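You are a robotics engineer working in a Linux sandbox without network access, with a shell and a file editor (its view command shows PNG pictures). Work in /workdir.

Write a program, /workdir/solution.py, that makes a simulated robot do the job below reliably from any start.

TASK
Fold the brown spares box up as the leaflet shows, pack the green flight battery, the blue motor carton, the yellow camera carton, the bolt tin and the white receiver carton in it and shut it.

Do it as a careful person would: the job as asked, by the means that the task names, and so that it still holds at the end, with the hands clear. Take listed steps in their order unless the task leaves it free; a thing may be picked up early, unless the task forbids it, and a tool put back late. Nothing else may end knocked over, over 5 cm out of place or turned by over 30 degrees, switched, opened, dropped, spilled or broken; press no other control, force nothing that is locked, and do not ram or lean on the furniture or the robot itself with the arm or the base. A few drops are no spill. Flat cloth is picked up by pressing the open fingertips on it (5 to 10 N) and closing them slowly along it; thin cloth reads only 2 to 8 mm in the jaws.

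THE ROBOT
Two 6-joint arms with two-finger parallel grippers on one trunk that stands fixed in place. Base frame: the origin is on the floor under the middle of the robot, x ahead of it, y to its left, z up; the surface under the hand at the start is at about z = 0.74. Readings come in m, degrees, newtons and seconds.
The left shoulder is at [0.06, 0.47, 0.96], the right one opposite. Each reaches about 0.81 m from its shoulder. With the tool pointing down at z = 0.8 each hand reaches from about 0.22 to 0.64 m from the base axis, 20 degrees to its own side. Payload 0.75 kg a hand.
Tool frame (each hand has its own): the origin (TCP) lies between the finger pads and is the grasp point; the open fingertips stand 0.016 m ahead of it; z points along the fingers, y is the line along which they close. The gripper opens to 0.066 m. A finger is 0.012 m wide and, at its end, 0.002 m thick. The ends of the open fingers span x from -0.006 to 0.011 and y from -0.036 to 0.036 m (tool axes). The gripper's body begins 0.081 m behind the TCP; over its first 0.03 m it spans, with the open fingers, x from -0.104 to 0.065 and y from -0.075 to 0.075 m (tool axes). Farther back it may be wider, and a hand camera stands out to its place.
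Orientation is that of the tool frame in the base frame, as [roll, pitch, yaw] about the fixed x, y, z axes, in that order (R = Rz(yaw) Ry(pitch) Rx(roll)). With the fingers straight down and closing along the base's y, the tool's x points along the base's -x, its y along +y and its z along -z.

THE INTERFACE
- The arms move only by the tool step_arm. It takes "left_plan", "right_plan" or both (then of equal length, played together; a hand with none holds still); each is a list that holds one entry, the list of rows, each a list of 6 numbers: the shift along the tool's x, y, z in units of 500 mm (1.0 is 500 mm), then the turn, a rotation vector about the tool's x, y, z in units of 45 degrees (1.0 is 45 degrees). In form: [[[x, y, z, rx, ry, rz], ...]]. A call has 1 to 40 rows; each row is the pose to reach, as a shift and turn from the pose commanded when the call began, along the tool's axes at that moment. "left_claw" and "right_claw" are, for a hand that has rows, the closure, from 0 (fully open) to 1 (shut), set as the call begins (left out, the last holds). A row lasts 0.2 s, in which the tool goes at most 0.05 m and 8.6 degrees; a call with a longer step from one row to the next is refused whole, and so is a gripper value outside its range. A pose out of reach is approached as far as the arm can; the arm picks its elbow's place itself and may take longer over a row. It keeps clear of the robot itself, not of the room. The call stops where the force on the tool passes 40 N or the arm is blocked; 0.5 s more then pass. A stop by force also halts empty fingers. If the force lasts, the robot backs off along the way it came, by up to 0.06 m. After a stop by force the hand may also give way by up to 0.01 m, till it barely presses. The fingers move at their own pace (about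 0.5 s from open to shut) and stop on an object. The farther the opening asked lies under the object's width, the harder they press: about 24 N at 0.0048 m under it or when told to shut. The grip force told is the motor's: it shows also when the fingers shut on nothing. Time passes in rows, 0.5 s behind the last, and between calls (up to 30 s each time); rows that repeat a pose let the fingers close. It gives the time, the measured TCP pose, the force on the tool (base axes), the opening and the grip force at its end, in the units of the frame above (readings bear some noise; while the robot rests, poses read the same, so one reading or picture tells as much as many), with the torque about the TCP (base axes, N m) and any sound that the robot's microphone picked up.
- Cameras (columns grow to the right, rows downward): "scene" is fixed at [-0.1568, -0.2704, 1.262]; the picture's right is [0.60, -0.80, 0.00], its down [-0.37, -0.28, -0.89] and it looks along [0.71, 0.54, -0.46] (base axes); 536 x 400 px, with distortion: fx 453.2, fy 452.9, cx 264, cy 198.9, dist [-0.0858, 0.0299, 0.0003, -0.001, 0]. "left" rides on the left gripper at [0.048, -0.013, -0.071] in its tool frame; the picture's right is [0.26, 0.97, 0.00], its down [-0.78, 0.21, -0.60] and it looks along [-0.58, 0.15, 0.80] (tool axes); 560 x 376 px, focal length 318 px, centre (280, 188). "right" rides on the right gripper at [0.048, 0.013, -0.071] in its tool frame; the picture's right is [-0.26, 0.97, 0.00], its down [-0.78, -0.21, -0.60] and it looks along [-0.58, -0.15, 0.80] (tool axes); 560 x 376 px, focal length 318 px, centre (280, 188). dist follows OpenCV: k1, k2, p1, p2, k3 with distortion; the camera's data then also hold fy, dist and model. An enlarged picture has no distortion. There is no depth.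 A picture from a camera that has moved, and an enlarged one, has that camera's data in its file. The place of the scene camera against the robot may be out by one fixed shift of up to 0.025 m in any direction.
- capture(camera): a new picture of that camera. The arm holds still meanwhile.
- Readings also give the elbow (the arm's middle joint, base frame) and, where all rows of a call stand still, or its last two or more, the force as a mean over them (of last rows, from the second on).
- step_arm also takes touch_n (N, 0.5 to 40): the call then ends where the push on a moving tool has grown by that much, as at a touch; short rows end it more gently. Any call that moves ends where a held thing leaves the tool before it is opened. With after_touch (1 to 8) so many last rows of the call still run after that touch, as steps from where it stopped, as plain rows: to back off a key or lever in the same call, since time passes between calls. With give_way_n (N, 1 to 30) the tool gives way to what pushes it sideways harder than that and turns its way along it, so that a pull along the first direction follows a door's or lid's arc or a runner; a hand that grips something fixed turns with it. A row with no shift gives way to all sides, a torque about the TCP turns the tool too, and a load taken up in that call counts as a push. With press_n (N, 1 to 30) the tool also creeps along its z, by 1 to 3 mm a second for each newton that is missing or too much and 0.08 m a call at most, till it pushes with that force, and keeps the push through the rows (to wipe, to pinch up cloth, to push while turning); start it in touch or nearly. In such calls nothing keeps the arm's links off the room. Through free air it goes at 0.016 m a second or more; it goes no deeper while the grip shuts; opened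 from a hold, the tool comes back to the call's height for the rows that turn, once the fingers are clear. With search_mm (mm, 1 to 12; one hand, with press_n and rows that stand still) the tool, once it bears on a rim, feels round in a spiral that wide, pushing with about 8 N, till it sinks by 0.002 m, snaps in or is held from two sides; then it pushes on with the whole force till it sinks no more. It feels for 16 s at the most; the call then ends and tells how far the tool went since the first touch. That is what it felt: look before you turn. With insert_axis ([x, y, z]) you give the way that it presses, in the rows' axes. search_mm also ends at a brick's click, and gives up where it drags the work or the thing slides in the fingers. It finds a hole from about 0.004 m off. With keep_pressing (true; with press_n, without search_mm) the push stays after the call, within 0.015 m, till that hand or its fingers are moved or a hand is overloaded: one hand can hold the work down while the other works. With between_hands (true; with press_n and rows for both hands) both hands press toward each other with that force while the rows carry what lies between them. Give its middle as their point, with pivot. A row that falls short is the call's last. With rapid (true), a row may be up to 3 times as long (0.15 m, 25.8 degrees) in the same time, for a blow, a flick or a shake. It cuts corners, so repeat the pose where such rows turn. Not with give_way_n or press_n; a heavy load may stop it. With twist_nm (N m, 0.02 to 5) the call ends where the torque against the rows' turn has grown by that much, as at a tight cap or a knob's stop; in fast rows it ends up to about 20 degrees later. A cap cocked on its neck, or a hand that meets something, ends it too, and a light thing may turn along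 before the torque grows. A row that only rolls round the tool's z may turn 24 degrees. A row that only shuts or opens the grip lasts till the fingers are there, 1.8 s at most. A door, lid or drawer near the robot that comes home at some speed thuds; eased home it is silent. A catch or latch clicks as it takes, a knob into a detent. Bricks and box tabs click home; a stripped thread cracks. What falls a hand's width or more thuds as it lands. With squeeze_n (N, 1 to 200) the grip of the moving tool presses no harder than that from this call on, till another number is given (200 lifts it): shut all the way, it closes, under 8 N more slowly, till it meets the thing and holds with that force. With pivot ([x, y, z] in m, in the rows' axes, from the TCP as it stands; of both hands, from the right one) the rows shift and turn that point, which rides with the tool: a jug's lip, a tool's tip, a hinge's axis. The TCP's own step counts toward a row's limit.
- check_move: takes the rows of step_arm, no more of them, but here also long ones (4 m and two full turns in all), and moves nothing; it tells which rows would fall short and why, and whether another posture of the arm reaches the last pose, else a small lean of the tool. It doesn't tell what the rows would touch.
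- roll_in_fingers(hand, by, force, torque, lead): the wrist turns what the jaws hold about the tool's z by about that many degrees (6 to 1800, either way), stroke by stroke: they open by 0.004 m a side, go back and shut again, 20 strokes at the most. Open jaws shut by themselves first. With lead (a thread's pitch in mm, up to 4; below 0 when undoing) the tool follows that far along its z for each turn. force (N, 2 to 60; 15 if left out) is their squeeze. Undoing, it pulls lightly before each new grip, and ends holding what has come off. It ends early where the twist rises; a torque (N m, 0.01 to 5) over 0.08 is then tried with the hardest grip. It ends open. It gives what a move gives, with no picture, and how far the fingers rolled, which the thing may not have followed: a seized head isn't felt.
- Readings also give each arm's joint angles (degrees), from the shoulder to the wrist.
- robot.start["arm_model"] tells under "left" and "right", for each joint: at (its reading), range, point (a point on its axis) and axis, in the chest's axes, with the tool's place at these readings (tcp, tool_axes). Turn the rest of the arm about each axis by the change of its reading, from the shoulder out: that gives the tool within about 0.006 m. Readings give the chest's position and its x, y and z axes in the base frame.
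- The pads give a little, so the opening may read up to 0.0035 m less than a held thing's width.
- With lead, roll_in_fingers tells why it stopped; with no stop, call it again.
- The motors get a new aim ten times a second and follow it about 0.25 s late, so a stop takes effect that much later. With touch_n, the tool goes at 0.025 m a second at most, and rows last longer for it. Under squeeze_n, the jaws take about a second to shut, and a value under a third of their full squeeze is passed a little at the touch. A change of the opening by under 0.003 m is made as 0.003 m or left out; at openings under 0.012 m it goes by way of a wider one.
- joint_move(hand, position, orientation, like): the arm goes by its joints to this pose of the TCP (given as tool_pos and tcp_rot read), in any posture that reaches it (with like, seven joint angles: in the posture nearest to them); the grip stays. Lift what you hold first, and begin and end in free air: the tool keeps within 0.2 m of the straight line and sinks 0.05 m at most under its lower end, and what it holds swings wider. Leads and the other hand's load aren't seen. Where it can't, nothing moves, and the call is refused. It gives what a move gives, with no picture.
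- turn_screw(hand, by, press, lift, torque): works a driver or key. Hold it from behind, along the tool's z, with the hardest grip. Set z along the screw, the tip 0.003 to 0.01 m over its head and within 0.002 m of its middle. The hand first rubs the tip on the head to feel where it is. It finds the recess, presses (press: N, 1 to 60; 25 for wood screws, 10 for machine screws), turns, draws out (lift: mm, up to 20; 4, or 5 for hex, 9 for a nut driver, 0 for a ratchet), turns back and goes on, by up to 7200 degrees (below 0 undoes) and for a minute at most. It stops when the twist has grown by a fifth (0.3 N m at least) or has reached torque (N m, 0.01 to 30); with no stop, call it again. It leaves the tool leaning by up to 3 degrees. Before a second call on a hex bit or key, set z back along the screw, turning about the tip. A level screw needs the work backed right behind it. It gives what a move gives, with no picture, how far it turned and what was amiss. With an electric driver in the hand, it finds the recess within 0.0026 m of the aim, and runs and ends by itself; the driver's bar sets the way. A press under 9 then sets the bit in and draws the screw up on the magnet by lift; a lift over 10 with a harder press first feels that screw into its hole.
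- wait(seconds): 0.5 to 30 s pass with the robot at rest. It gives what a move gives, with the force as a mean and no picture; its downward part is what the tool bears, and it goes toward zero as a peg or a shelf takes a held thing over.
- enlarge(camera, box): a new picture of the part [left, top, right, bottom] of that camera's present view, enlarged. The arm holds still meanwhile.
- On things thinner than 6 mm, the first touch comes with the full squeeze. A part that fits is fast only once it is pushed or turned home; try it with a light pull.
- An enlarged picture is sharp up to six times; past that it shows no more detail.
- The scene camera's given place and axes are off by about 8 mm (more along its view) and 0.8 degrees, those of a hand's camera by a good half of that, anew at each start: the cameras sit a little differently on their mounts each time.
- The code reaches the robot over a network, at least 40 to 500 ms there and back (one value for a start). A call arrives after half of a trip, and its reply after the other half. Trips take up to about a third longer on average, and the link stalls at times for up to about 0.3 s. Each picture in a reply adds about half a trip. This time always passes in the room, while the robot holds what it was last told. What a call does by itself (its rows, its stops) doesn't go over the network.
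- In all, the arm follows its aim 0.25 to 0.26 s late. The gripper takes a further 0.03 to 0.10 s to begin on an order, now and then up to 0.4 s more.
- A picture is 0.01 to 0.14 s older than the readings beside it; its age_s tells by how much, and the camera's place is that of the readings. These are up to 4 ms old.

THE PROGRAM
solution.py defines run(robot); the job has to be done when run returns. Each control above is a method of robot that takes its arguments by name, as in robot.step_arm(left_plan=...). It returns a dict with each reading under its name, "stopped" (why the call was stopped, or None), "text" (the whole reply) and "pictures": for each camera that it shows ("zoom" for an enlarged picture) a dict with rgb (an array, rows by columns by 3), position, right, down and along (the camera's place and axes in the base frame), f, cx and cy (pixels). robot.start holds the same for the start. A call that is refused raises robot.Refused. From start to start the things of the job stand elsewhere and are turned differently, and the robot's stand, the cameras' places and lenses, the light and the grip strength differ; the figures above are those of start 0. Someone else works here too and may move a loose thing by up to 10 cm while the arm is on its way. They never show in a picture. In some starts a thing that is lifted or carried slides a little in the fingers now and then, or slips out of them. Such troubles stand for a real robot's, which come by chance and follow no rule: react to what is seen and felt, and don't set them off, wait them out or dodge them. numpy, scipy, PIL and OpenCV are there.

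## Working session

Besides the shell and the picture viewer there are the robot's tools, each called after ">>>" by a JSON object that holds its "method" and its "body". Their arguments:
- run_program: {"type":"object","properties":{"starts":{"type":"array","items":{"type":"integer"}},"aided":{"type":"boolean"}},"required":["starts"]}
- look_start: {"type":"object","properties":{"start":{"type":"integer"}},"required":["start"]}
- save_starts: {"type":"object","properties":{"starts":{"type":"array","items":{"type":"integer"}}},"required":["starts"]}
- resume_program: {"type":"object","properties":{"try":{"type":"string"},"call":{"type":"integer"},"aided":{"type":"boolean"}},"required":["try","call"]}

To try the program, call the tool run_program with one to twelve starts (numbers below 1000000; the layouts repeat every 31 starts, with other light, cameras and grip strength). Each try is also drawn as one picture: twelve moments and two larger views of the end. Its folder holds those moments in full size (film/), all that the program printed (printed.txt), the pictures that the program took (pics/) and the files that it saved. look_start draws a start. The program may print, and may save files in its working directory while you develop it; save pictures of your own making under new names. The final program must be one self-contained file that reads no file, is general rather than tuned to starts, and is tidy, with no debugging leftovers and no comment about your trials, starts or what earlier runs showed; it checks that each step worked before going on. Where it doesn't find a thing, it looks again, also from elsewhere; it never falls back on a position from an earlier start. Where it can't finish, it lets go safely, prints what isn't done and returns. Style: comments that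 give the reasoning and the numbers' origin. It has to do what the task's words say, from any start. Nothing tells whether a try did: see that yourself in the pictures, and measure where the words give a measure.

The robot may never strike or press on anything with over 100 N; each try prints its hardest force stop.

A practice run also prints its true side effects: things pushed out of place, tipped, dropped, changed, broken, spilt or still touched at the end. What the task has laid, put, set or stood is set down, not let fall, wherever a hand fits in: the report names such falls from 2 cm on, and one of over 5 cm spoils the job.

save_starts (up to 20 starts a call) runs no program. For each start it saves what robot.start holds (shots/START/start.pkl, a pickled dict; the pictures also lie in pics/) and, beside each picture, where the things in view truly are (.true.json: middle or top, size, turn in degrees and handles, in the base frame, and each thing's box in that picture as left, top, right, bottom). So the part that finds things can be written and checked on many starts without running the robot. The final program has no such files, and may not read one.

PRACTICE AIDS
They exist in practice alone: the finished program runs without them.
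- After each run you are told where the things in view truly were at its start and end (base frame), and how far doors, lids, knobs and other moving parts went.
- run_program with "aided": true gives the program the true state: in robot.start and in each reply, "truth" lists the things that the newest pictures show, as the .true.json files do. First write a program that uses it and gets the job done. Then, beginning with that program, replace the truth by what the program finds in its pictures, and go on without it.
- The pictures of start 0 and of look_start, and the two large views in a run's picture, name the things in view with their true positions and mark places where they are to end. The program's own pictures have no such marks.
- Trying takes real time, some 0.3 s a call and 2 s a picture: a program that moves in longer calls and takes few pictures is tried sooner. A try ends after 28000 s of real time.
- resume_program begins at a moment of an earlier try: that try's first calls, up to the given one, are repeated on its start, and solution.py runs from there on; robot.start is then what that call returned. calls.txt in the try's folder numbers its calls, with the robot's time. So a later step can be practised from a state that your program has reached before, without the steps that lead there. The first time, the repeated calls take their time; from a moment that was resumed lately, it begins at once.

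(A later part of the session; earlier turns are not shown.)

View /workdir/m0.png

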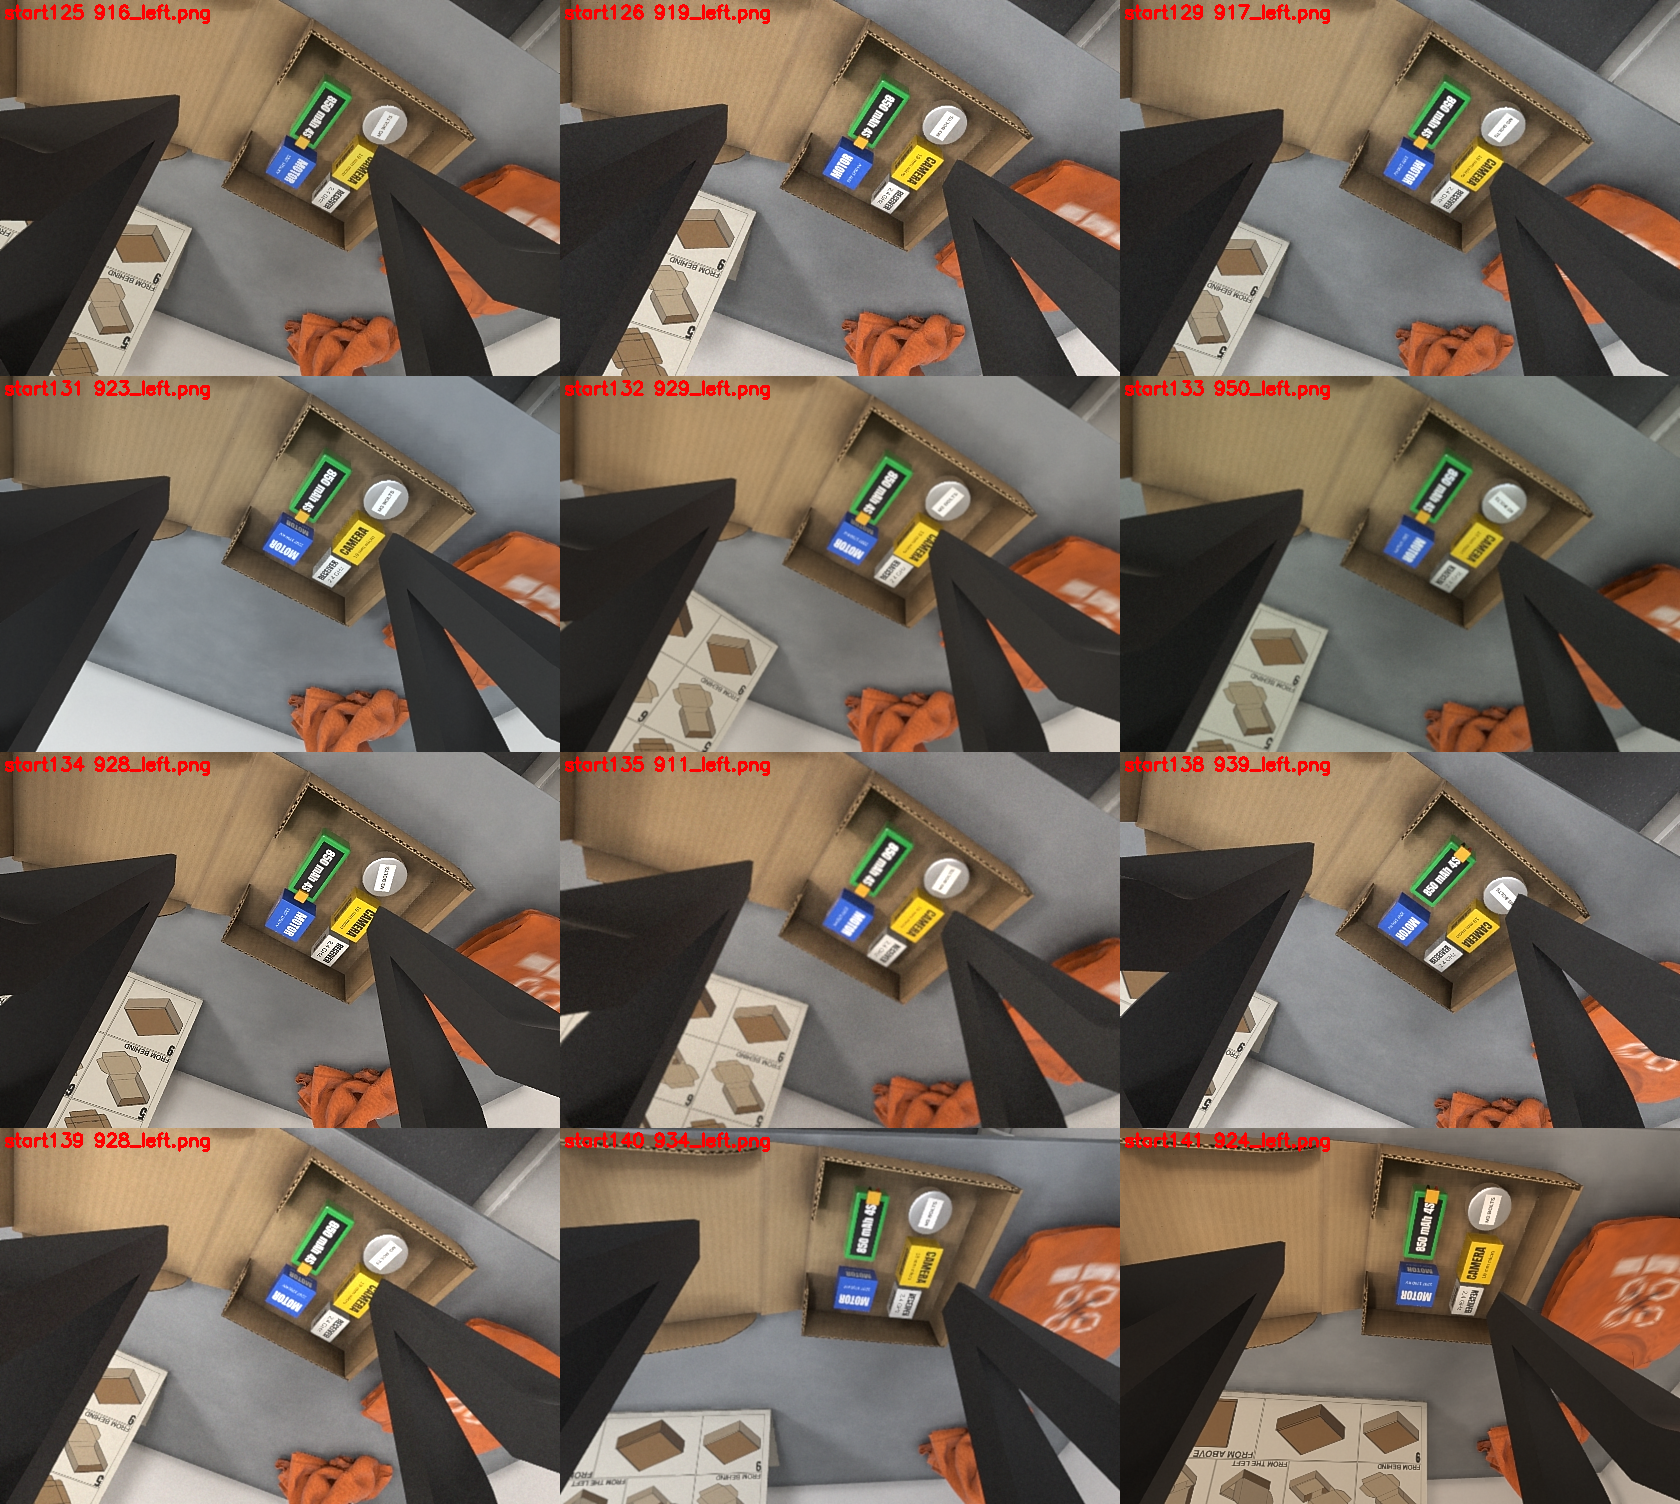

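View /workdir/runs/102_start125/film.png

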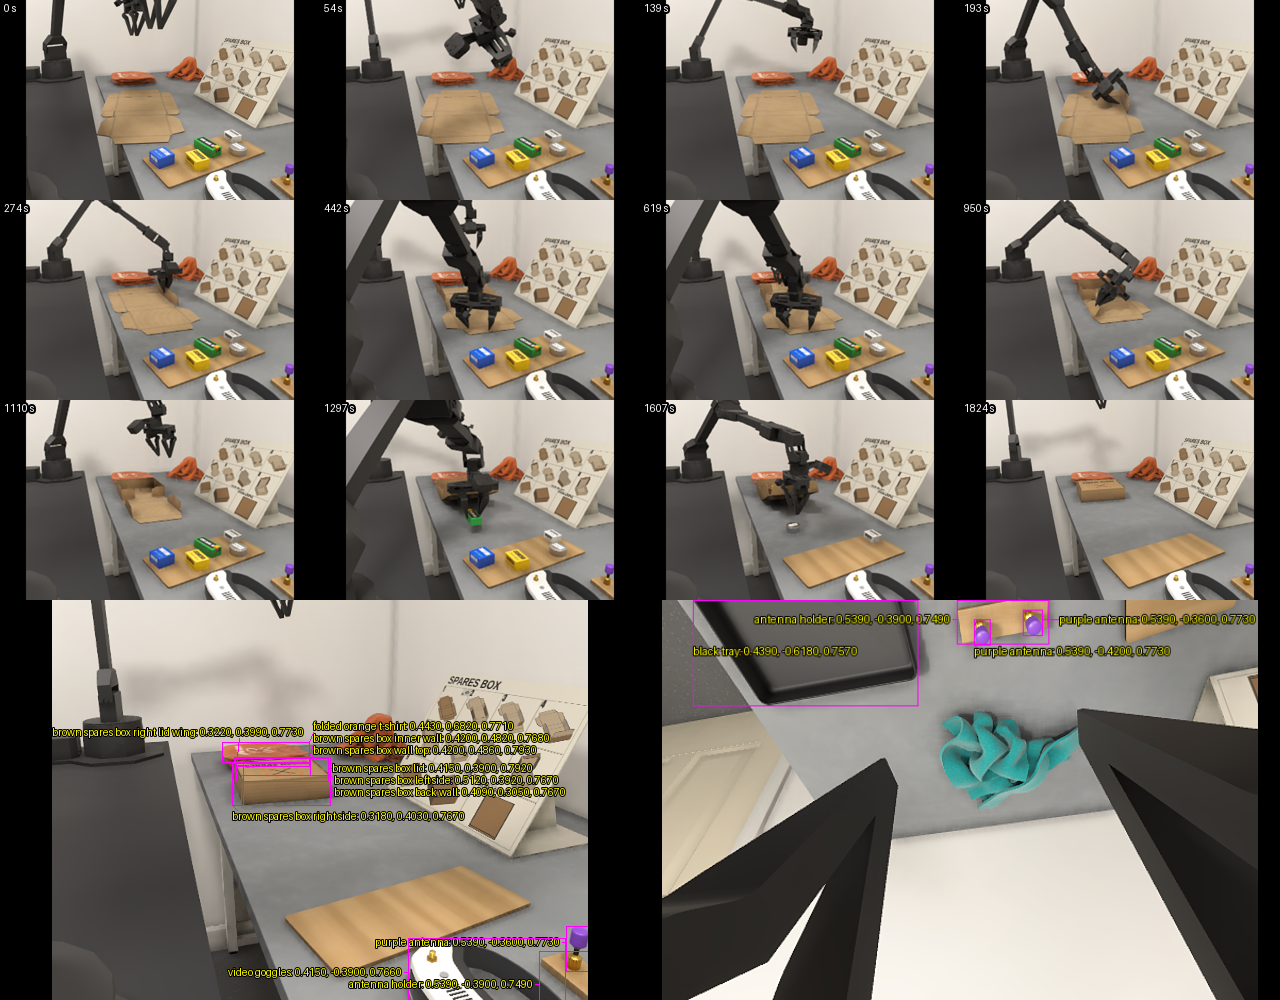

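>>> {"method": "run_program", "body": {"starts": [142,144,145,147,149,151,152,154,77777,123456,500003,999001], "aided": false}}

```text
start 142: the program ran to its end; ended at 1885 s after 940 calls; force stops 0; side effects: none; picture: runs/103_start142/film.png
truly, at the start (base frame, m): brown spares box middle [0.388, 0.256, 0.741], turned 165.0 degrees; green flight battery middle [0.474, -0.177, 0.76], turned -78.0 degrees; brown spares box inside top [0.387, 0.254, 0.743], turned 165.0 degrees; blue motor carton middle [0.344, -0.187, 0.759], turned -77.0 degrees; yellow camera carton middle [0.417, -0.225, 0.759], turned -86.0 degrees; bolt tin middle [0.543, -0.213, 0.756], turned -81.0 degrees; white receiver carton middle [0.576, -0.142, 0.756], turned -87.0 degrees; brown spares box lid middle [0.33, 0.034, 0.741], turned to -0.0 degrees (shut 90.0, open 0.0); brown spares box back wall middle [0.358, 0.142, 0.741], turned to -0.0 degrees (shut 90.0, open 0.0); brown spares box left lid wing middle [0.438, 0.002, 0.741], turned to 0.0 degrees (shut 90.0, open 0.0); brown spares box left back ear middle [0.476, 0.112, 0.741], turned to 0.0 degrees (shut 90.0, open 0.0); brown spares box lid flap middle [0.303, -0.071, 0.741], turned to 0.0 degrees (shut 90.0, open 0.0); brown spares box left side middle [0.506, 0.225, 0.741], turned to 0.0 degrees (shut 90.0, open 0.0); brown spares box right side middle [0.269, 0.286, 0.741], turned to -0.0 degrees (shut 90.0, open 0.0); picking board middle [0.462, -0.192, 0.743], turned -81.0 degrees; brown spares box front wall middle [0.417, 0.369, 0.741], turned to -0.0 degrees (shut 90.0, open 0.0)
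truly, at the end (base frame, m): brown spares box wall top middle [0.433, 0.487, 0.793], turned to 80.9 degrees (shut 90.0, open 0.0); brown spares box lid middle [0.426, 0.392, 0.792], turned to 92.7 degrees (shut 90.0, open 0.0); brown spares box inner wall middle [0.432, 0.483, 0.768], turned to 98.2 degrees (shut 90.0, open 0.0); purple antenna middle [0.539, -0.42, 0.773], turned -90.0 degrees; brown spares box front wall middle [0.433, 0.49, 0.767], turned to 89.5 degrees (shut 90.0, open 0.0); purple antenna middle [0.539, -0.36, 0.773], turned -90.0 degrees; brown spares box left side middle [0.523, 0.392, 0.767], turned to 89.3 degrees (shut 90.0, open 0.0); brown spares box right lid wing middle [0.333, 0.402, 0.772], turned to 87.9 degrees (shut 90.0, open 0.0); video goggles middle [0.415, -0.39, 0.766], turned -90.0 degrees; brown spares box right side middle [0.33, 0.406, 0.767], turned to 89.3 degrees (shut 90.0, open 0.0); brown spares box back wall middle [0.419, 0.307, 0.767], turned to 87.7 degrees (shut 90.0, open 0.0); antenna holder middle [0.539, -0.39, 0.749], turned -90.0 degrees; black tray middle [0.439, -0.618, 0.757], turned -90.0 degrees; folded orange t-shirt middle [0.443, 0.682, 0.771], turned -89.0 degrees
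truly, parts that move: brown spares box lid turns from 90 (shut) to 0 (open) degrees: -0 at the start, -2.6 to 92.7 on the way, 92.7 at the end; brown spares box back wall turns from 90 (shut) to 0 (open) degrees: -0 at the start, -0.4 to 90.5 on the way, 87.7 at the end; brown spares box left lid wing turns from 90 (shut) to 0 (open) degrees: 0 at the start, -0.1 to 168.2 on the way, 87.9 at the end; brown spares box left back ear turns from 90 (shut) to 0 (open) degrees: 0 at the start, -21.6 to 166.2 on the way, 89.9 at the end; brown spares box lid flap turns from 90 (shut) to 0 (open) degrees: 0 at the start, -0.1 to 125.3 on the way, 87 at the end; brown spares box left side turns from 90 (shut) to 0 (open) degrees: 0 at the start, 0 to 146.8 on the way, 89.3 at the end; brown spares box right side turns from 90 (shut) to 0 (open) degrees: -0 at the start, -0.1 to 146.7 on the way, 89.3 at the end; brown spares box front wall turns from 90 (shut) to 0 (open) degrees: -0 at the start, -0.2 to 90.4 on the way, 89.5 at the end
The box is folded, packed and shut.

start 144: the program ran to its end; ended at 1689 s after 909 calls; force stops 0; side effects: none; picture: runs/103_start144/film.png
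truly, at the start (base frame, m): brown spares box middle [0.528, 0.352, 0.741], turned 155.0 degrees; green flight battery middle [0.488, -0.131, 0.76], turned -94.0 degrees; brown spares box inside top [0.527, 0.351, 0.743], turned 155.0 degrees; blue motor carton middle [0.36, -0.104, 0.759], turned -93.0 degrees; yellow camera carton middle [0.42, -0.162, 0.759], turned -102.0 degrees; bolt tin middle [0.544, -0.185, 0.756], turned -97.0 degrees; white receiver carton middle [0.595, -0.126, 0.756], turned -103.0 degrees; black tray middle [0.439, -0.568, 0.757], turned -90.0 degrees; brown spares box right lid wing middle [0.329, 0.188, 0.741], turned to 0.0 degrees (shut 90.0, open 0.0); brown spares box lid middle [0.432, 0.144, 0.741], turned to 0.0 degrees (shut 90.0, open 0.0); brown spares box lid flap middle [0.387, 0.046, 0.741], turned to 0.0 degrees (shut 90.0, open 0.0); brown spares box right back ear middle [0.368, 0.297, 0.741], turned to 0.0 degrees (shut 90.0, open 0.0); brown spares box back wall middle [0.479, 0.246, 0.741], turned to -0.0 degrees (shut 90.0, open 0.0); brown spares box left lid wing middle [0.532, 0.094, 0.741], turned to 0.0 degrees (shut 90.0, open 0.0); brown spares box right side middle [0.417, 0.403, 0.741], turned to 0.0 degrees (shut 90.0, open 0.0); brown spares box left back ear middle [0.59, 0.195, 0.741], turned to 0.0 degrees (shut 90.0, open 0.0)
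truly, at the end (base frame, m): brown spares box lid middle [0.419, 0.405, 0.792], turned to 92.5 degrees (shut 90.0, open 0.0); brown spares box wall top middle [0.426, 0.5, 0.793], turned to 81.7 degrees (shut 90.0, open 0.0); brown spares box inner wall middle [0.426, 0.496, 0.768], turned to 97.4 degrees (shut 90.0, open 0.0); brown spares box front wall middle [0.426, 0.503, 0.767], turned to 89.5 degrees (shut 90.0, open 0.0); purple antenna middle [0.539, -0.37, 0.773], turned -90.0 degrees; brown spares box left side middle [0.516, 0.405, 0.767], turned to 89.3 degrees (shut 90.0, open 0.0); brown spares box right lid wing middle [0.327, 0.415, 0.772], turned to 87.9 degrees (shut 90.0, open 0.0); brown spares box back wall middle [0.413, 0.319, 0.767], turned to 88.0 degrees (shut 90.0, open 0.0); brown spares box right side middle [0.323, 0.419, 0.767], turned to 89.3 degrees (shut 90.0, open 0.0); video goggles middle [0.414, -0.34, 0.766], turned -90.0 degrees; purple antenna middle [0.539, -0.31, 0.773], turned -90.0 degrees; black tray middle [0.439, -0.568, 0.757], turned -90.0 degrees; antenna holder middle [0.539, -0.34, 0.749], turned -90.0 degrees
truly, parts that move: brown spares box right lid wing turns from 90 (shut) to 0 (open) degrees: 0 at the start, -0.1 to 167.5 on the way, 87.9 at the end; brown spares box lid turns from 90 (shut) to 0 (open) degrees: 0 at the start, -1 to 92.5 on the way, 92.5 at the end; brown spares box lid flap turns from 90 (shut) to 0 (open) degrees: 0 at the start, -0.1 to 127 on the way, 87.4 at the end; brown spares box right back ear turns from 90 (shut) to 0 (open) degrees: 0 at the start, -22.1 to 162.7 on the way, 89.9 at the end; brown spares box back wall turns from 90 (shut) to 0 (open) degrees: -0 at the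 start, -0.5 to 90.5 on the way, 88 at the end; brown spares box left lid wing turns from 90 (shut) to 0 (open) degrees: 0 at the start, -0.1 to 165.2 on the way, 87.9 at the end; brown spares box right side turns from 90 (shut) to 0 (open) degrees: 0 at the start, -0.1 to 146.1 on the way, 89.3 at the end; brown spares box left back ear turns from 90 (shut) to 0 (open) degrees: 0 at the start, -18.3 to 165.9 on the way, 89.9 at the end
The box is folded, packed and shut.

start 145: the program ran to its end; ended at 1781 s after 876 calls; force stops 1, the hardest at 40 N; side effects: none; picture: runs/103_start145/film.png
truly, at the start (base frame, m): brown spares box middle [0.393, 0.295, 0.741], turned -160.0 degrees; green flight battery middle [0.463, -0.162, 0.76], turned -92.0 degrees; brown spares box inside top [0.394, 0.294, 0.743], turned -160.0 degrees; blue motor carton middle [0.335, -0.139, 0.759], turned -91.0 degrees; yellow camera carton middle [0.396, -0.195, 0.759], turned -100.0 degrees; bolt tin middle [0.521, -0.214, 0.756], turned -95.0 degrees; white receiver carton middle [0.57, -0.154, 0.756], turned -101.0 degrees; picking board middle [0.448, -0.173, 0.743], turned -95.0 degrees; brown spares box back wall middle [0.434, 0.185, 0.741], turned to -0.0 degrees (shut 90.0, open 0.0); brown spares box right back ear middle [0.319, 0.144, 0.741], turned to 0.0 degrees (shut 90.0, open 0.0); brown spares box right side middle [0.278, 0.253, 0.741], turned to 0.0 degrees (shut 90.0, open 0.0); brown spares box lid middle [0.473, 0.08, 0.741], turned to 0.0 degrees (shut 90.0, open 0.0); brown spares box right lid wing middle [0.369, 0.038, 0.741], turned to 0.0 degrees (shut 90.0, open 0.0); video goggles middle [0.414, -0.39, 0.766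], turned -90.0 degrees; brown spares box left back ear middle [0.548, 0.228, 0.741], turned to 0.0 degrees (shut 90.0, open 0.0); purple antenna middle [0.539, -0.36, 0.773], turned -90.0 degrees
truly, at the end (base frame, m): brown spares box wall top middle [0.44, 0.486, 0.793], turned to 83.8 degrees (shut 90.0, open 0.0); brown spares box lid middle [0.434, 0.39, 0.79], turned to 93.8 degrees (shut 90.0, open 0.0); brown spares box inner wall middle [0.44, 0.482, 0.768], turned to 95.3 degrees (shut 90.0, open 0.0); brown spares box lid flap middle [0.44, 0.478, 0.767], turned to 86.0 degrees (shut 90.0, open 0.0); brown spares box front wall middle [0.44, 0.489, 0.767], turned to 89.5 degrees (shut 90.0, open 0.0); purple antenna middle [0.539, -0.42, 0.773], turned -90.0 degrees; purple antenna middle [0.539, -0.36, 0.773], turned -90.0 degrees; brown spares box right lid wing middle [0.342, 0.399, 0.77], turned to 88.3 degrees (shut 90.0, open 0.0); brown spares box left side middle [0.531, 0.392, 0.767], turned to 89.5 degrees (shut 90.0, open 0.0); video goggles middle [0.414, -0.39, 0.766], turned -90.0 degrees; brown spares box right side middle [0.338, 0.403, 0.767], turned to 89.5 degrees (shut 90.0, open 0.0); brown spares box back wall middle [0.429, 0.305, 0.767], turned to 87.6 degrees (shut 90.0, open 0.0); antenna holder middle [0.539, -0.39, 0.749], turned -90.0 degrees; black tray middle [0.439, -0.618, 0.757], turned -90.0 degrees; folded orange t-shirt middle [0.444, 0.682, 0.771], turned -89.0 degrees
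truly, parts that move: brown spares box back wall turns from 90 (shut) to 0 (open) degrees: -0 at the start, -0.3 to 90.5 on the way, 87.6 at the end; brown spares box right back ear turns from 90 (shut) to 0 (open) degrees: 0 at the start, -20 to 165.9 on the way, 89.7 at the end; brown spares box right side turns from 90 (shut) to 0 (open) degrees: 0 at the start, -0.1 to 146.3 on the way, 89.5 at the end; brown spares box lid turns from 90 (shut) to 0 (open) degrees: 0 at the start, -2.5 to 93.8 on the way, 93.8 at the end; brown spares box right lid wing turns from 90 (shut) to 0 (open) degrees: 0 at the start, -0.1 to 167.5 on the way, 88.3 at the end; brown spares box left back ear turns from 90 (shut) to 0 (open) degrees: 0 at the start, -31.4 to 165.6 on the way, 89.7 at the end; brown spares box lid flap turns from 90 (shut) to 0 (open) degrees: 0 at the start, -0.1 to 127.9 on the way, 86 at the end; brown spares box left front ear turns from 90 (shut) to 0 (open) degrees: -0 at the start, -31.1 to 131.3 on the way, 89.6 at the end
fold the right lid wing up: stopped in row 1 (left hand): the force on the tool passed its limit at 40 N (the readings are from after the stop); the commanded pose is now the measured one
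The box is folded, packed and shut.

start 147: the program ran to its end; ended at 1856 s after 881 calls; force stops 0; side effects: none; picture: runs/103_start147/film.png
truly, at the start (base frame, m): brown spares box middle [0.455, 0.272, 0.741], turned 164.0 degrees; green flight battery middle [0.523, -0.228, 0.76], turned -99.0 degrees; brown spares box inside top [0.454, 0.271, 0.743], turned 164.0 degrees; blue motor carton middle [0.398, -0.189, 0.759], turned -98.0 degrees; yellow camera carton middle [0.452, -0.252, 0.759], turned -107.0 degrees; bolt tin middle [0.573, -0.287, 0.756], turned -102.0 degrees; white receiver carton middle [0.63, -0.234, 0.756], turned -108.0 degrees; black tray middle [0.489, -0.668, 0.757], turned -90.0 degrees; brown spares box right lid wing middle [0.285, 0.078, 0.741], turned to 0.0 degrees (shut 90.0, open 0.0); brown spares box lid middle [0.393, 0.052, 0.741], turned to 0.0 degrees (shut 90.0, open 0.0); brown spares box right back ear middle [0.306, 0.193, 0.741], turned to 0.0 degrees (shut 90.0, open 0.0); brown spares box back wall middle [0.423, 0.159, 0.741], turned to -0.0 degrees (shut 90.0, open 0.0); brown spares box lid flap middle [0.365, -0.052, 0.741], turned to 0.0 degrees (shut 90.0, open 0.0); brown spares box left lid wing middle [0.5, 0.018, 0.741], turned to 0.0 degrees (shut 90.0, open 0.0); brown spares box left back ear middle [0.541, 0.127, 0.741], turned to 0.0 degrees (shut 90.0, open 0.0); brown spares box right side middle [0.337, 0.305, 0.741], turned to 0.0 degrees (shut 90.0, open 0.0)
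truly, at the end (base frame, m): brown spares box wall top middle [0.42, 0.447, 0.793], turned to 83.6 degrees (shut 90.0, open 0.0); brown spares box lid middle [0.407, 0.353, 0.792], turned to 92.6 degrees (shut 90.0, open 0.0); brown spares box inner wall middle [0.419, 0.444, 0.768], turned to 95.5 degrees (shut 90.0, open 0.0); brown spares box front wall middle [0.42, 0.451, 0.767], turned to 89.5 degrees (shut 90.0, open 0.0); video goggles middle [0.464, -0.44, 0.766], turned -90.0 degrees; brown spares box left lid wing middle [0.5, 0.344, 0.772], turned to 88.7 degrees (shut 90.0, open 0.0); brown spares box left side middle [0.504, 0.347, 0.767], turned to 89.3 degrees (shut 90.0, open 0.0); purple antenna middle [0.589, -0.41, 0.773], turned -90.0 degrees; purple antenna middle [0.589, -0.47, 0.773], turned -90.0 degrees; brown spares box right lid wing middle [0.316, 0.368, 0.772], turned to 88.3 degrees (shut 90.0, open 0.0); brown spares box right side middle [0.312, 0.372, 0.767], turned to 89.3 degrees (shut 90.0, open 0.0); brown spares box back wall middle [0.396, 0.268, 0.767], turned to 87.5 degrees (shut 90.0, open 0.0); antenna holder middle [0.589, -0.44, 0.749], turned -90.0 degrees; folded orange t-shirt middle [0.494, 0.632, 0.771], turned -89.0 degrees; folded orange t-shirt middle [0.502, 0.637, 0.75], turned -91.0 degrees; picking board middle [0.506, -0.238, 0.743], turned -102.0 degrees
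truly, parts that move: brown spares box right lid wing turns from 90 (shut) to 0 (open) degrees: 0 at the start, -4.1 to 166.2 on the way, 88.3 at the end; brown spares box lid turns from 90 (shut) to 0 (open) degrees: 0 at the start, -2.5 to 92.6 on the way, 92.6 at the end; brown spares box right back ear turns from 90 (shut) to 0 (open) degrees: 0 at the start, -21.6 to 165.4 on the way, 89.6 at the end; brown spares box back wall turns from 90 (shut) to 0 (open) degrees: -0 at the start, -0.4 to 90.5 on the way, 87.5 at the end; brown spares box lid flap turns from 90 (shut) to 0 (open) degrees: 0 at the start, -0.1 to 122 on the way, 87.1 at the end; brown spares box left lid wing turns from 90 (shut) to 0 (open) degrees: 0 at the start, -0.1 to 167.9 on the way, 88.7 at the end; brown spares box left back ear turns from 90 (shut) to 0 (open) degrees: 0 at the start, -20.9 to 166.5 on the way, 89.6 at the end; brown spares box right side turns from 90 (shut) to 0 (open) degrees: 0 at the start, -0.1 to 146.9 on the way, 89.3 at the end
The box is folded, packed and shut.

start 149: the program ran to its end; ended at 2150 s after 920 calls; force stops 0; side effects: none; picture: runs/103_start149/film.png
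truly, at the start (base frame, m): brown spares box middle [0.41, 0.256, 0.741], turned 177.0 degrees; green flight battery middle [0.489, -0.177, 0.76], turned -90.0 degrees; brown spares box inside top [0.41, 0.254, 0.743], turned 177.0 degrees; blue motor carton middle [0.359, -0.159, 0.759], turned -89.0 degrees; yellow camera carton middle [0.423, -0.212, 0.759], turned -98.0 degrees; bolt tin middle [0.548, -0.226, 0.756], turned -93.0 degrees; white receiver carton middle [0.595, -0.165, 0.756], turned -99.0 degrees; brown spares box right back ear middle [0.281, 0.146, 0.741], turned to 0.0 degrees (shut 90.0, open 0.0); brown spares box back wall middle [0.403, 0.139, 0.741], turned to -0.0 degrees (shut 90.0, open 0.0); brown spares box right side middle [0.288, 0.263, 0.741], turned to 0.0 degrees (shut 90.0, open 0.0); brown spares box right lid wing middle [0.285, 0.03, 0.741], turned to 0.0 degrees (shut 90.0, open 0.0); picking board middle [0.474, -0.189, 0.743], turned -93.0 degrees; brown spares box lid middle [0.397, 0.027, 0.741], turned to 0.0 degrees (shut 90.0, open 0.0); brown spares box lid flap middle [0.391, -0.08, 0.741], turned to 0.0 degrees (shut 90.0, open 0.0); video goggles middle [0.415, -0.39, 0.766], turned -90.0 degrees; purple antenna middle [0.539, -0.36, 0.773], turned -90.0 degrees
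truly, at the end (base frame, m): brown spares box lid middle [0.418, 0.399, 0.792], turned to 92.9 degrees (shut 90.0, open 0.0); brown spares box wall top middle [0.426, 0.494, 0.793], turned to 82.3 degrees (shut 90.0, open 0.0); brown spares box inner wall middle [0.426, 0.49, 0.768], turned to 96.8 degrees (shut 90.0, open 0.0); brown spares box left lid wing middle [0.51, 0.394, 0.772], turned to 89.4 degrees (shut 90.0, open 0.0); brown spares box front wall middle [0.427, 0.497, 0.767], turned to 89.5 degrees (shut 90.0, open 0.0); purple antenna middle [0.539, -0.42, 0.773], turned -90.0 degrees; brown spares box left side middle [0.515, 0.397, 0.767], turned to 89.3 degrees (shut 90.0, open 0.0); purple antenna middle [0.539, -0.36, 0.773], turned -90.0 degrees; brown spares box right lid wing middle [0.326, 0.41, 0.772], turned to 89.3 degrees (shut 90.0, open 0.0); video goggles middle [0.415, -0.39, 0.766], turned -90.0 degrees; brown spares box right side middle [0.322, 0.414, 0.767], turned to 89.3 degrees (shut 90.0, open 0.0); brown spares box back wall middle [0.41, 0.313, 0.767], turned to 87.6 degrees (shut 90.0, open 0.0); antenna holder middle [0.539, -0.39, 0.749], turned -90.0 degrees; black tray middle [0.439, -0.618, 0.757], turned -90.0 degrees; folded orange t-shirt middle [0.443, 0.682, 0.771], turned -89.0 degrees
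truly, parts that move: brown spares box right back ear turns from 90 (shut) to 0 (open) degrees: 0 at the start, -25.3 to 165.1 on the way, 89.6 at the end; brown spares box back wall turns from 90 (shut) to 0 (open) degrees: -0 at the start, -0.3 to 90.5 on the way, 87.6 at the end; brown spares box right side turns from 90 (shut) to 0 (open) degrees: 0 at the start, -0.1 to 148 on the way, 89.3 at the end; brown spares box right lid wing turns from 90 (shut) to 0 (open) degrees: 0 at the start, -0.1 to 167.7 on the way, 89.3 at the end; brown spares box lid turns from 90 (shut) to 0 (open) degrees: 0 at the start, -2.5 to 92.9 on the way, 92.9 at the end; brown spares box lid flap turns from 90 (shut) to 0 (open) degrees: 0 at the start, -0.1 to 124.4 on the way, 86.9 at the end; brown spares box inner wall turns from 90 (shut) to 0 (open) degrees: -0 at the start, -0 to 109.4 on the way, 96.8 at the end; brown spares box wall top turns from 90 (shut) to 0 (open) degrees: -0 at the start, -0 to 104.5 on the way, 82.3 at the end
The box is folded, packed and shut.

start 151: the program ran to its end; ended at 2039 s after 874 calls; force stops 0; side effects: none; picture: runs/103_start151/film.png
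truly, at the start (base frame, m): brown spares box middle [0.432, 0.426, 0.741], turned 163.0 degrees; green flight battery middle [0.468, -0.098, 0.76], turned -90.0 degrees; brown spares box inside top [0.432, 0.425, 0.743], turned 163.0 degrees; blue motor carton middle [0.339, -0.079, 0.759], turned -89.0 degrees; yellow camera carton middle [0.401, -0.133, 0.759], turned -98.0 degrees; bolt tin middle [0.527, -0.148, 0.756], turned -93.0 degrees; white receiver carton middle [0.575, -0.087, 0.756], turned -99.0 degrees; picking board middle [0.453, -0.11, 0.743], turned -93.0 degrees; brown spares box lid flap middle [0.332, 0.105, 0.741], turned to 0.0 degrees (shut 90.0, open 0.0); brown spares box lid middle [0.364, 0.207, 0.741], turned to 0.0 degrees (shut 90.0, open 0.0); video goggles middle [0.415, -0.29, 0.766], turned -90.0 degrees; brown spares box right lid wing middle [0.256, 0.237, 0.741], turned to 0.0 degrees (shut 90.0, open 0.0); brown spares box left lid wing middle [0.47, 0.171, 0.741], turned to 0.0 degrees (shut 90.0, open 0.0); purple antenna middle [0.539, -0.26, 0.773], turned -90.0 degrees; brown spares box back wall middle [0.397, 0.314, 0.741], turned to -0.0 degrees (shut 90.0, open 0.0); brown spares box right back ear middle [0.281, 0.351, 0.741], turned to 0.0 degrees (shut 90.0, open 0.0)
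truly, at the end (base frame, m): brown spares box lid middle [0.417, 0.419, 0.791], turned to 93.6 degrees (shut 90.0, open 0.0); brown spares box wall top middle [0.421, 0.514, 0.793], turned to 81.6 degrees (shut 90.0, open 0.0); brown spares box left lid wing middle [0.509, 0.417, 0.771], turned to 89.5 degrees (shut 90.0, open 0.0); brown spares box lid flap middle [0.421, 0.506, 0.768], turned to 86.2 degrees (shut 90.0, open 0.0); brown spares box left side middle [0.514, 0.421, 0.767], turned to 89.5 degrees (shut 90.0, open 0.0); brown spares box inner wall middle [0.421, 0.511, 0.768], turned to 97.5 degrees (shut 90.0, open 0.0); brown spares box front wall middle [0.422, 0.518, 0.767], turned to 89.5 degrees (shut 90.0, open 0.0); brown spares box back wall middle [0.412, 0.333, 0.767], turned to 87.6 degrees (shut 90.0, open 0.0); brown spares box right lid wing middle [0.325, 0.427, 0.771], turned to 89.3 degrees (shut 90.0, open 0.0); purple antenna middle [0.539, -0.32, 0.773], turned -90.0 degrees; brown spares box right side middle [0.32, 0.431, 0.767], turned to 89.5 degrees (shut 90.0, open 0.0); black tray middle [0.439, -0.518, 0.757], turned -90.0 degrees; video goggles middle [0.415, -0.29, 0.766], turned -90.0 degrees; purple antenna middle [0.539, -0.26, 0.773], turned -90.0 degrees; antenna holder middle [0.539, -0.29, 0.749], turned -90.0 degrees
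truly, parts that move: brown spares box lid flap turns from 90 (shut) to 0 (open) degrees: 0 at the start, -0.1 to 125.7 on the way, 86.2 at the end; brown spares box lid turns from 90 (shut) to 0 (open) degrees: 0 at the start, -1.7 to 93.6 on the way, 93.6 at the end; brown spares box right lid wing turns from 90 (shut) to 0 (open) degrees: 0 at the start, -0.1 to 167.4 on the way, 89.3 at the end; brown spares box left lid wing turns from 90 (shut) to 0 (open) degrees: 0 at the start, -0.1 to 166.4 on the way, 89.5 at the end; brown spares box back wall turns from 90 (shut) to 0 (open) degrees: -0 at the start, -0.6 to 90.5 on the way, 87.6 at the end; brown spares box right back ear turns from 90 (shut) to 0 (open) degrees: 0 at the start, -20 to 160.1 on the way, 89.6 at the end; brown spares box front wall turns from 90 (shut) to 0 (open) degrees: -0 at the start, -0.2 to 90.4 on the way, 89.5 at the end; brown spares box left side turns from 90 (shut) to 0 (open) degrees: 0 at the start, 0 to 146.7 on the way, 89.5 at the end
The box is folded, packed and shut.

start 152: the program ran to its end; ended at 1807 s after 940 calls; force stops 0; side effects: none; picture: runs/103_start152/film.png
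truly, at the start (base frame, m): brown spares box middle [0.4, 0.272, 0.741], turned 179.0 degrees; green flight battery middle [0.465, -0.188, 0.76], turned 83.0 degrees; brown spares box inside top [0.4, 0.27, 0.743], turned 179.0 degrees; blue motor carton middle [0.591, -0.221, 0.759], turned 84.0 degrees; yellow camera carton middle [0.535, -0.161, 0.759], turned 75.0 degrees; bolt tin middle [0.412, -0.131, 0.756], turned 80.0 degrees; white receiver carton middle [0.358, -0.187, 0.756], turned 74.0 degrees; brown spares box lid flap middle [0.397, -0.065, 0.741], turned to 0.0 degrees (shut 90.0, open 0.0); brown spares box right lid wing middle [0.286, 0.041, 0.741], turned to 0.0 degrees (shut 90.0, open 0.0); brown spares box right back ear middle [0.277, 0.157, 0.741], turned to 0.0 degrees (shut 90.0, open 0.0); picking board middle [0.481, -0.178, 0.743], turned 80.0 degrees; brown spares box lid middle [0.398, 0.043, 0.741], turned to 0.0 degrees (shut 90.0, open 0.0); brown spares box back wall middle [0.399, 0.155, 0.741], turned to -0.0 degrees (shut 90.0, open 0.0); video goggles middle [0.414, -0.39, 0.766], turned -90.0 degrees; brown spares box right side middle [0.278, 0.273, 0.741], turned to 0.0 degrees (shut 90.0, open 0.0); purple antenna middle [0.539, -0.36, 0.773], turned -90.0 degrees
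truly, at the end (base frame, m): brown spares box inside top [0.412, 0.414, 0.743], turned 177.0 degrees; brown spares box lid middle [0.412, 0.408, 0.793], turned to 92.2 degrees (shut 90.0, open 0.0); brown spares box wall top middle [0.416, 0.504, 0.793], turned to 83.0 degrees (shut 90.0, open 0.0); purple antenna middle [0.539, -0.42, 0.773], turned -90.0 degrees; brown spares box inner wall middle [0.416, 0.5, 0.768], turned to 96.1 degrees (shut 90.0, open 0.0); purple antenna middle [0.539, -0.36, 0.773], turned -90.0 degrees; brown spares box left side middle [0.509, 0.411, 0.767], turned to 89.2 degrees (shut 90.0, open 0.0); brown spares box front wall middle [0.416, 0.507, 0.767], turned to 89.5 degrees (shut 90.0, open 0.0); video goggles middle [0.414, -0.39, 0.766], turned -90.0 degrees; brown spares box right lid wing middle [0.319, 0.416, 0.773], turned to 88.2 degrees (shut 90.0, open 0.0); brown spares box back wall middle [0.408, 0.323, 0.767], turned to 87.5 degrees (shut 90.0, open 0.0); brown spares box right side middle [0.315, 0.419, 0.767], turned to 89.2 degrees (shut 90.0, open 0.0); antenna holder middle [0.539, -0.39, 0.749], turned -90.0 degrees; black tray middle [0.439, -0.618, 0.757], turned -90.0 degrees; folded orange t-shirt middle [0.444, 0.682, 0.771], turned -89.0 degrees
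truly, parts that move: brown spares box lid flap turns from 90 (shut) to 0 (open) degrees: 0 at the start, -0.1 to 121.2 on the way, 87.4 at the end; brown spares box right lid wing turns from 90 (shut) to 0 (open) degrees: 0 at the start, -0.1 to 168.2 on the way, 88.2 at the end; brown spares box right back ear turns from 90 (shut) to 0 (open) degrees: 0 at the start, -21.5 to 162.2 on the way, 89.6 at the end; brown spares box lid turns from 90 (shut) to 0 (open) degrees: 0 at the start, -2.6 to 92.2 on the way, 92.2 at the end; brown spares box back wall turns from 90 (shut) to 0 (open) degrees: -0 at the start, -0.4 to 90.5 on the way, 87.5 at the end; brown spares box right side turns from 90 (shut) to 0 (open) degrees: 0 at the start, -0.1 to 147 on the way, 89.2 at the end; brown spares box inner wall turns from 90 (shut) to 0 (open) degrees: -0 at the start, -0 to 109.4 on the way, 96.1 at the end; brown spares box left lid wing turns from 90 (shut) to 0 (open) degrees: 0 at the start, -0.1 to 171.2 on the way, 91.6 at the end
pack the yellow camera carton: it is no longer where it was
The box is folded, packed and shut.

start 154: the program ran to its end; ended at 1693 s after 901 calls; force stops 1, the hardest at 40 N; side effects: none; picture: runs/103_start154/film.png
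truly, at the start (base frame, m): brown spares box middle [0.44, 0.283, 0.741], turned 178.0 degrees; green flight battery middle [0.464, -0.192, 0.76], turned -87.0 degrees; brown spares box inside top [0.44, 0.282, 0.743], turned 178.0 degrees; blue motor carton middle [0.333, -0.18, 0.759], turned -86.0 degrees; yellow camera carton middle [0.399, -0.23, 0.759], turned -95.0 degrees; bolt tin middle [0.525, -0.239, 0.756], turned -90.0 degrees; white receiver carton middle [0.57, -0.175, 0.756], turned -96.0 degrees; brown spares box right lid wing middle [0.32, 0.055, 0.741], turned to 0.0 degrees (shut 90.0, open 0.0); brown spares box lid middle [0.432, 0.054, 0.741], turned to 0.0 degrees (shut 90.0, open 0.0); brown spares box right back ear middle [0.314, 0.171, 0.741], turned to 0.0 degrees (shut 90.0, open 0.0); brown spares box back wall middle [0.436, 0.166, 0.741], turned to -0.0 degrees (shut 90.0, open 0.0); picking board middle [0.449, -0.205, 0.743], turned -90.0 degrees; brown spares box lid flap middle [0.428, -0.053, 0.741], turned to 0.0 degrees (shut 90.0, open 0.0); video goggles middle [0.414, -0.39, 0.766], turned -90.0 degrees; purple antenna middle [0.539, -0.36, 0.773], turned -90.0 degrees; brown spares box left lid wing middle [0.543, 0.047, 0.741], turned to 0.0 degrees (shut 90.0, open 0.0)
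truly, at the end (base frame, m): brown spares box lid middle [0.421, 0.398, 0.792], turned to 92.4 degrees (shut 90.0, open 0.0); brown spares box wall top middle [0.427, 0.493, 0.793], turned to 82.7 degrees (shut 90.0, open 0.0); brown spares box lid flap middle [0.427, 0.485, 0.771], turned to 87.3 degrees (shut 90.0, open 0.0); purple antenna middle [0.539, -0.42, 0.773], turned -90.0 degrees; brown spares box inner wall middle [0.427, 0.489, 0.768], turned to 96.4 degrees (shut 90.0, open 0.0); brown spares box front wall middle [0.427, 0.496, 0.767], turned to 89.5 degrees (shut 90.0, open 0.0); brown spares box left side middle [0.518, 0.399, 0.767], turned to 89.3 degrees (shut 90.0, open 0.0); purple antenna middle [0.539, -0.36, 0.773], turned -90.0 degrees; video goggles middle [0.414, -0.39, 0.766], turned -90.0 degrees; brown spares box right lid wing middle [0.329, 0.407, 0.772], turned to 87.8 degrees (shut 90.0, open 0.0); brown spares box right side middle [0.325, 0.411, 0.767], turned to 89.3 degrees (shut 90.0, open 0.0); brown spares box back wall middle [0.416, 0.312, 0.767], turned to 87.6 degrees (shut 90.0, open 0.0); antenna holder middle [0.539, -0.39, 0.749], turned -90.0 degrees; black tray middle [0.439, -0.618, 0.757], turned -90.0 degrees; folded orange t-shirt middle [0.444, 0.682, 0.771], turned -89.0 degrees
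truly, parts that move: brown spares box right lid wing turns from 90 (shut) to 0 (open) degrees: 0 at the start, -0.1 to 166 on the way, 87.8 at the end; brown spares box lid turns from 90 (shut) to 0 (open) degrees: 0 at the start, -1 to 92.4 on the way, 92.4 at the end; brown spares box right back ear turns from 90 (shut) to 0 (open) degrees: 0 at the start, -24 to 165.2 on the way, 89.7 at the end; brown spares box back wall turns from 90 (shut) to 0 (open) degrees: -0 at the start, -0.3 to 90.5 on the way, 87.6 at the end; brown spares box lid flap turns from 90 (shut) to 0 (open) degrees: 0 at the start, -0.1 to 120.7 on the way, 87.3 at the end; brown spares box left lid wing turns from 90 (shut) to 0 (open) degrees: 0 at the start, -0.1 to 168.4 on the way, 88.4 at the end; brown spares box wall top turns from 90 (shut) to 0 (open) degrees: -0 at the start, -0 to 113.7 on the way, 82.7 at the end; brown spares box inner wall turns from 90 (shut) to 0 (open) degrees: -0 at the start, -0.1 to 109.1 on the way, 96.4 at the end
fold the left side up: stopped in row 7 (left hand): the force on the tool passed its limit at 40 N (the readings are from after the stop); the commanded pose is now the measured one
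pack the white receiver carton: it is no longer where it was
The box is folded, packed and shut.

start 77777: the program ran to its end; ended at 1749 s after 964 calls; force stops 1, the hardest at 47 N; side effects: none; picture: runs/103_start77777/film.png
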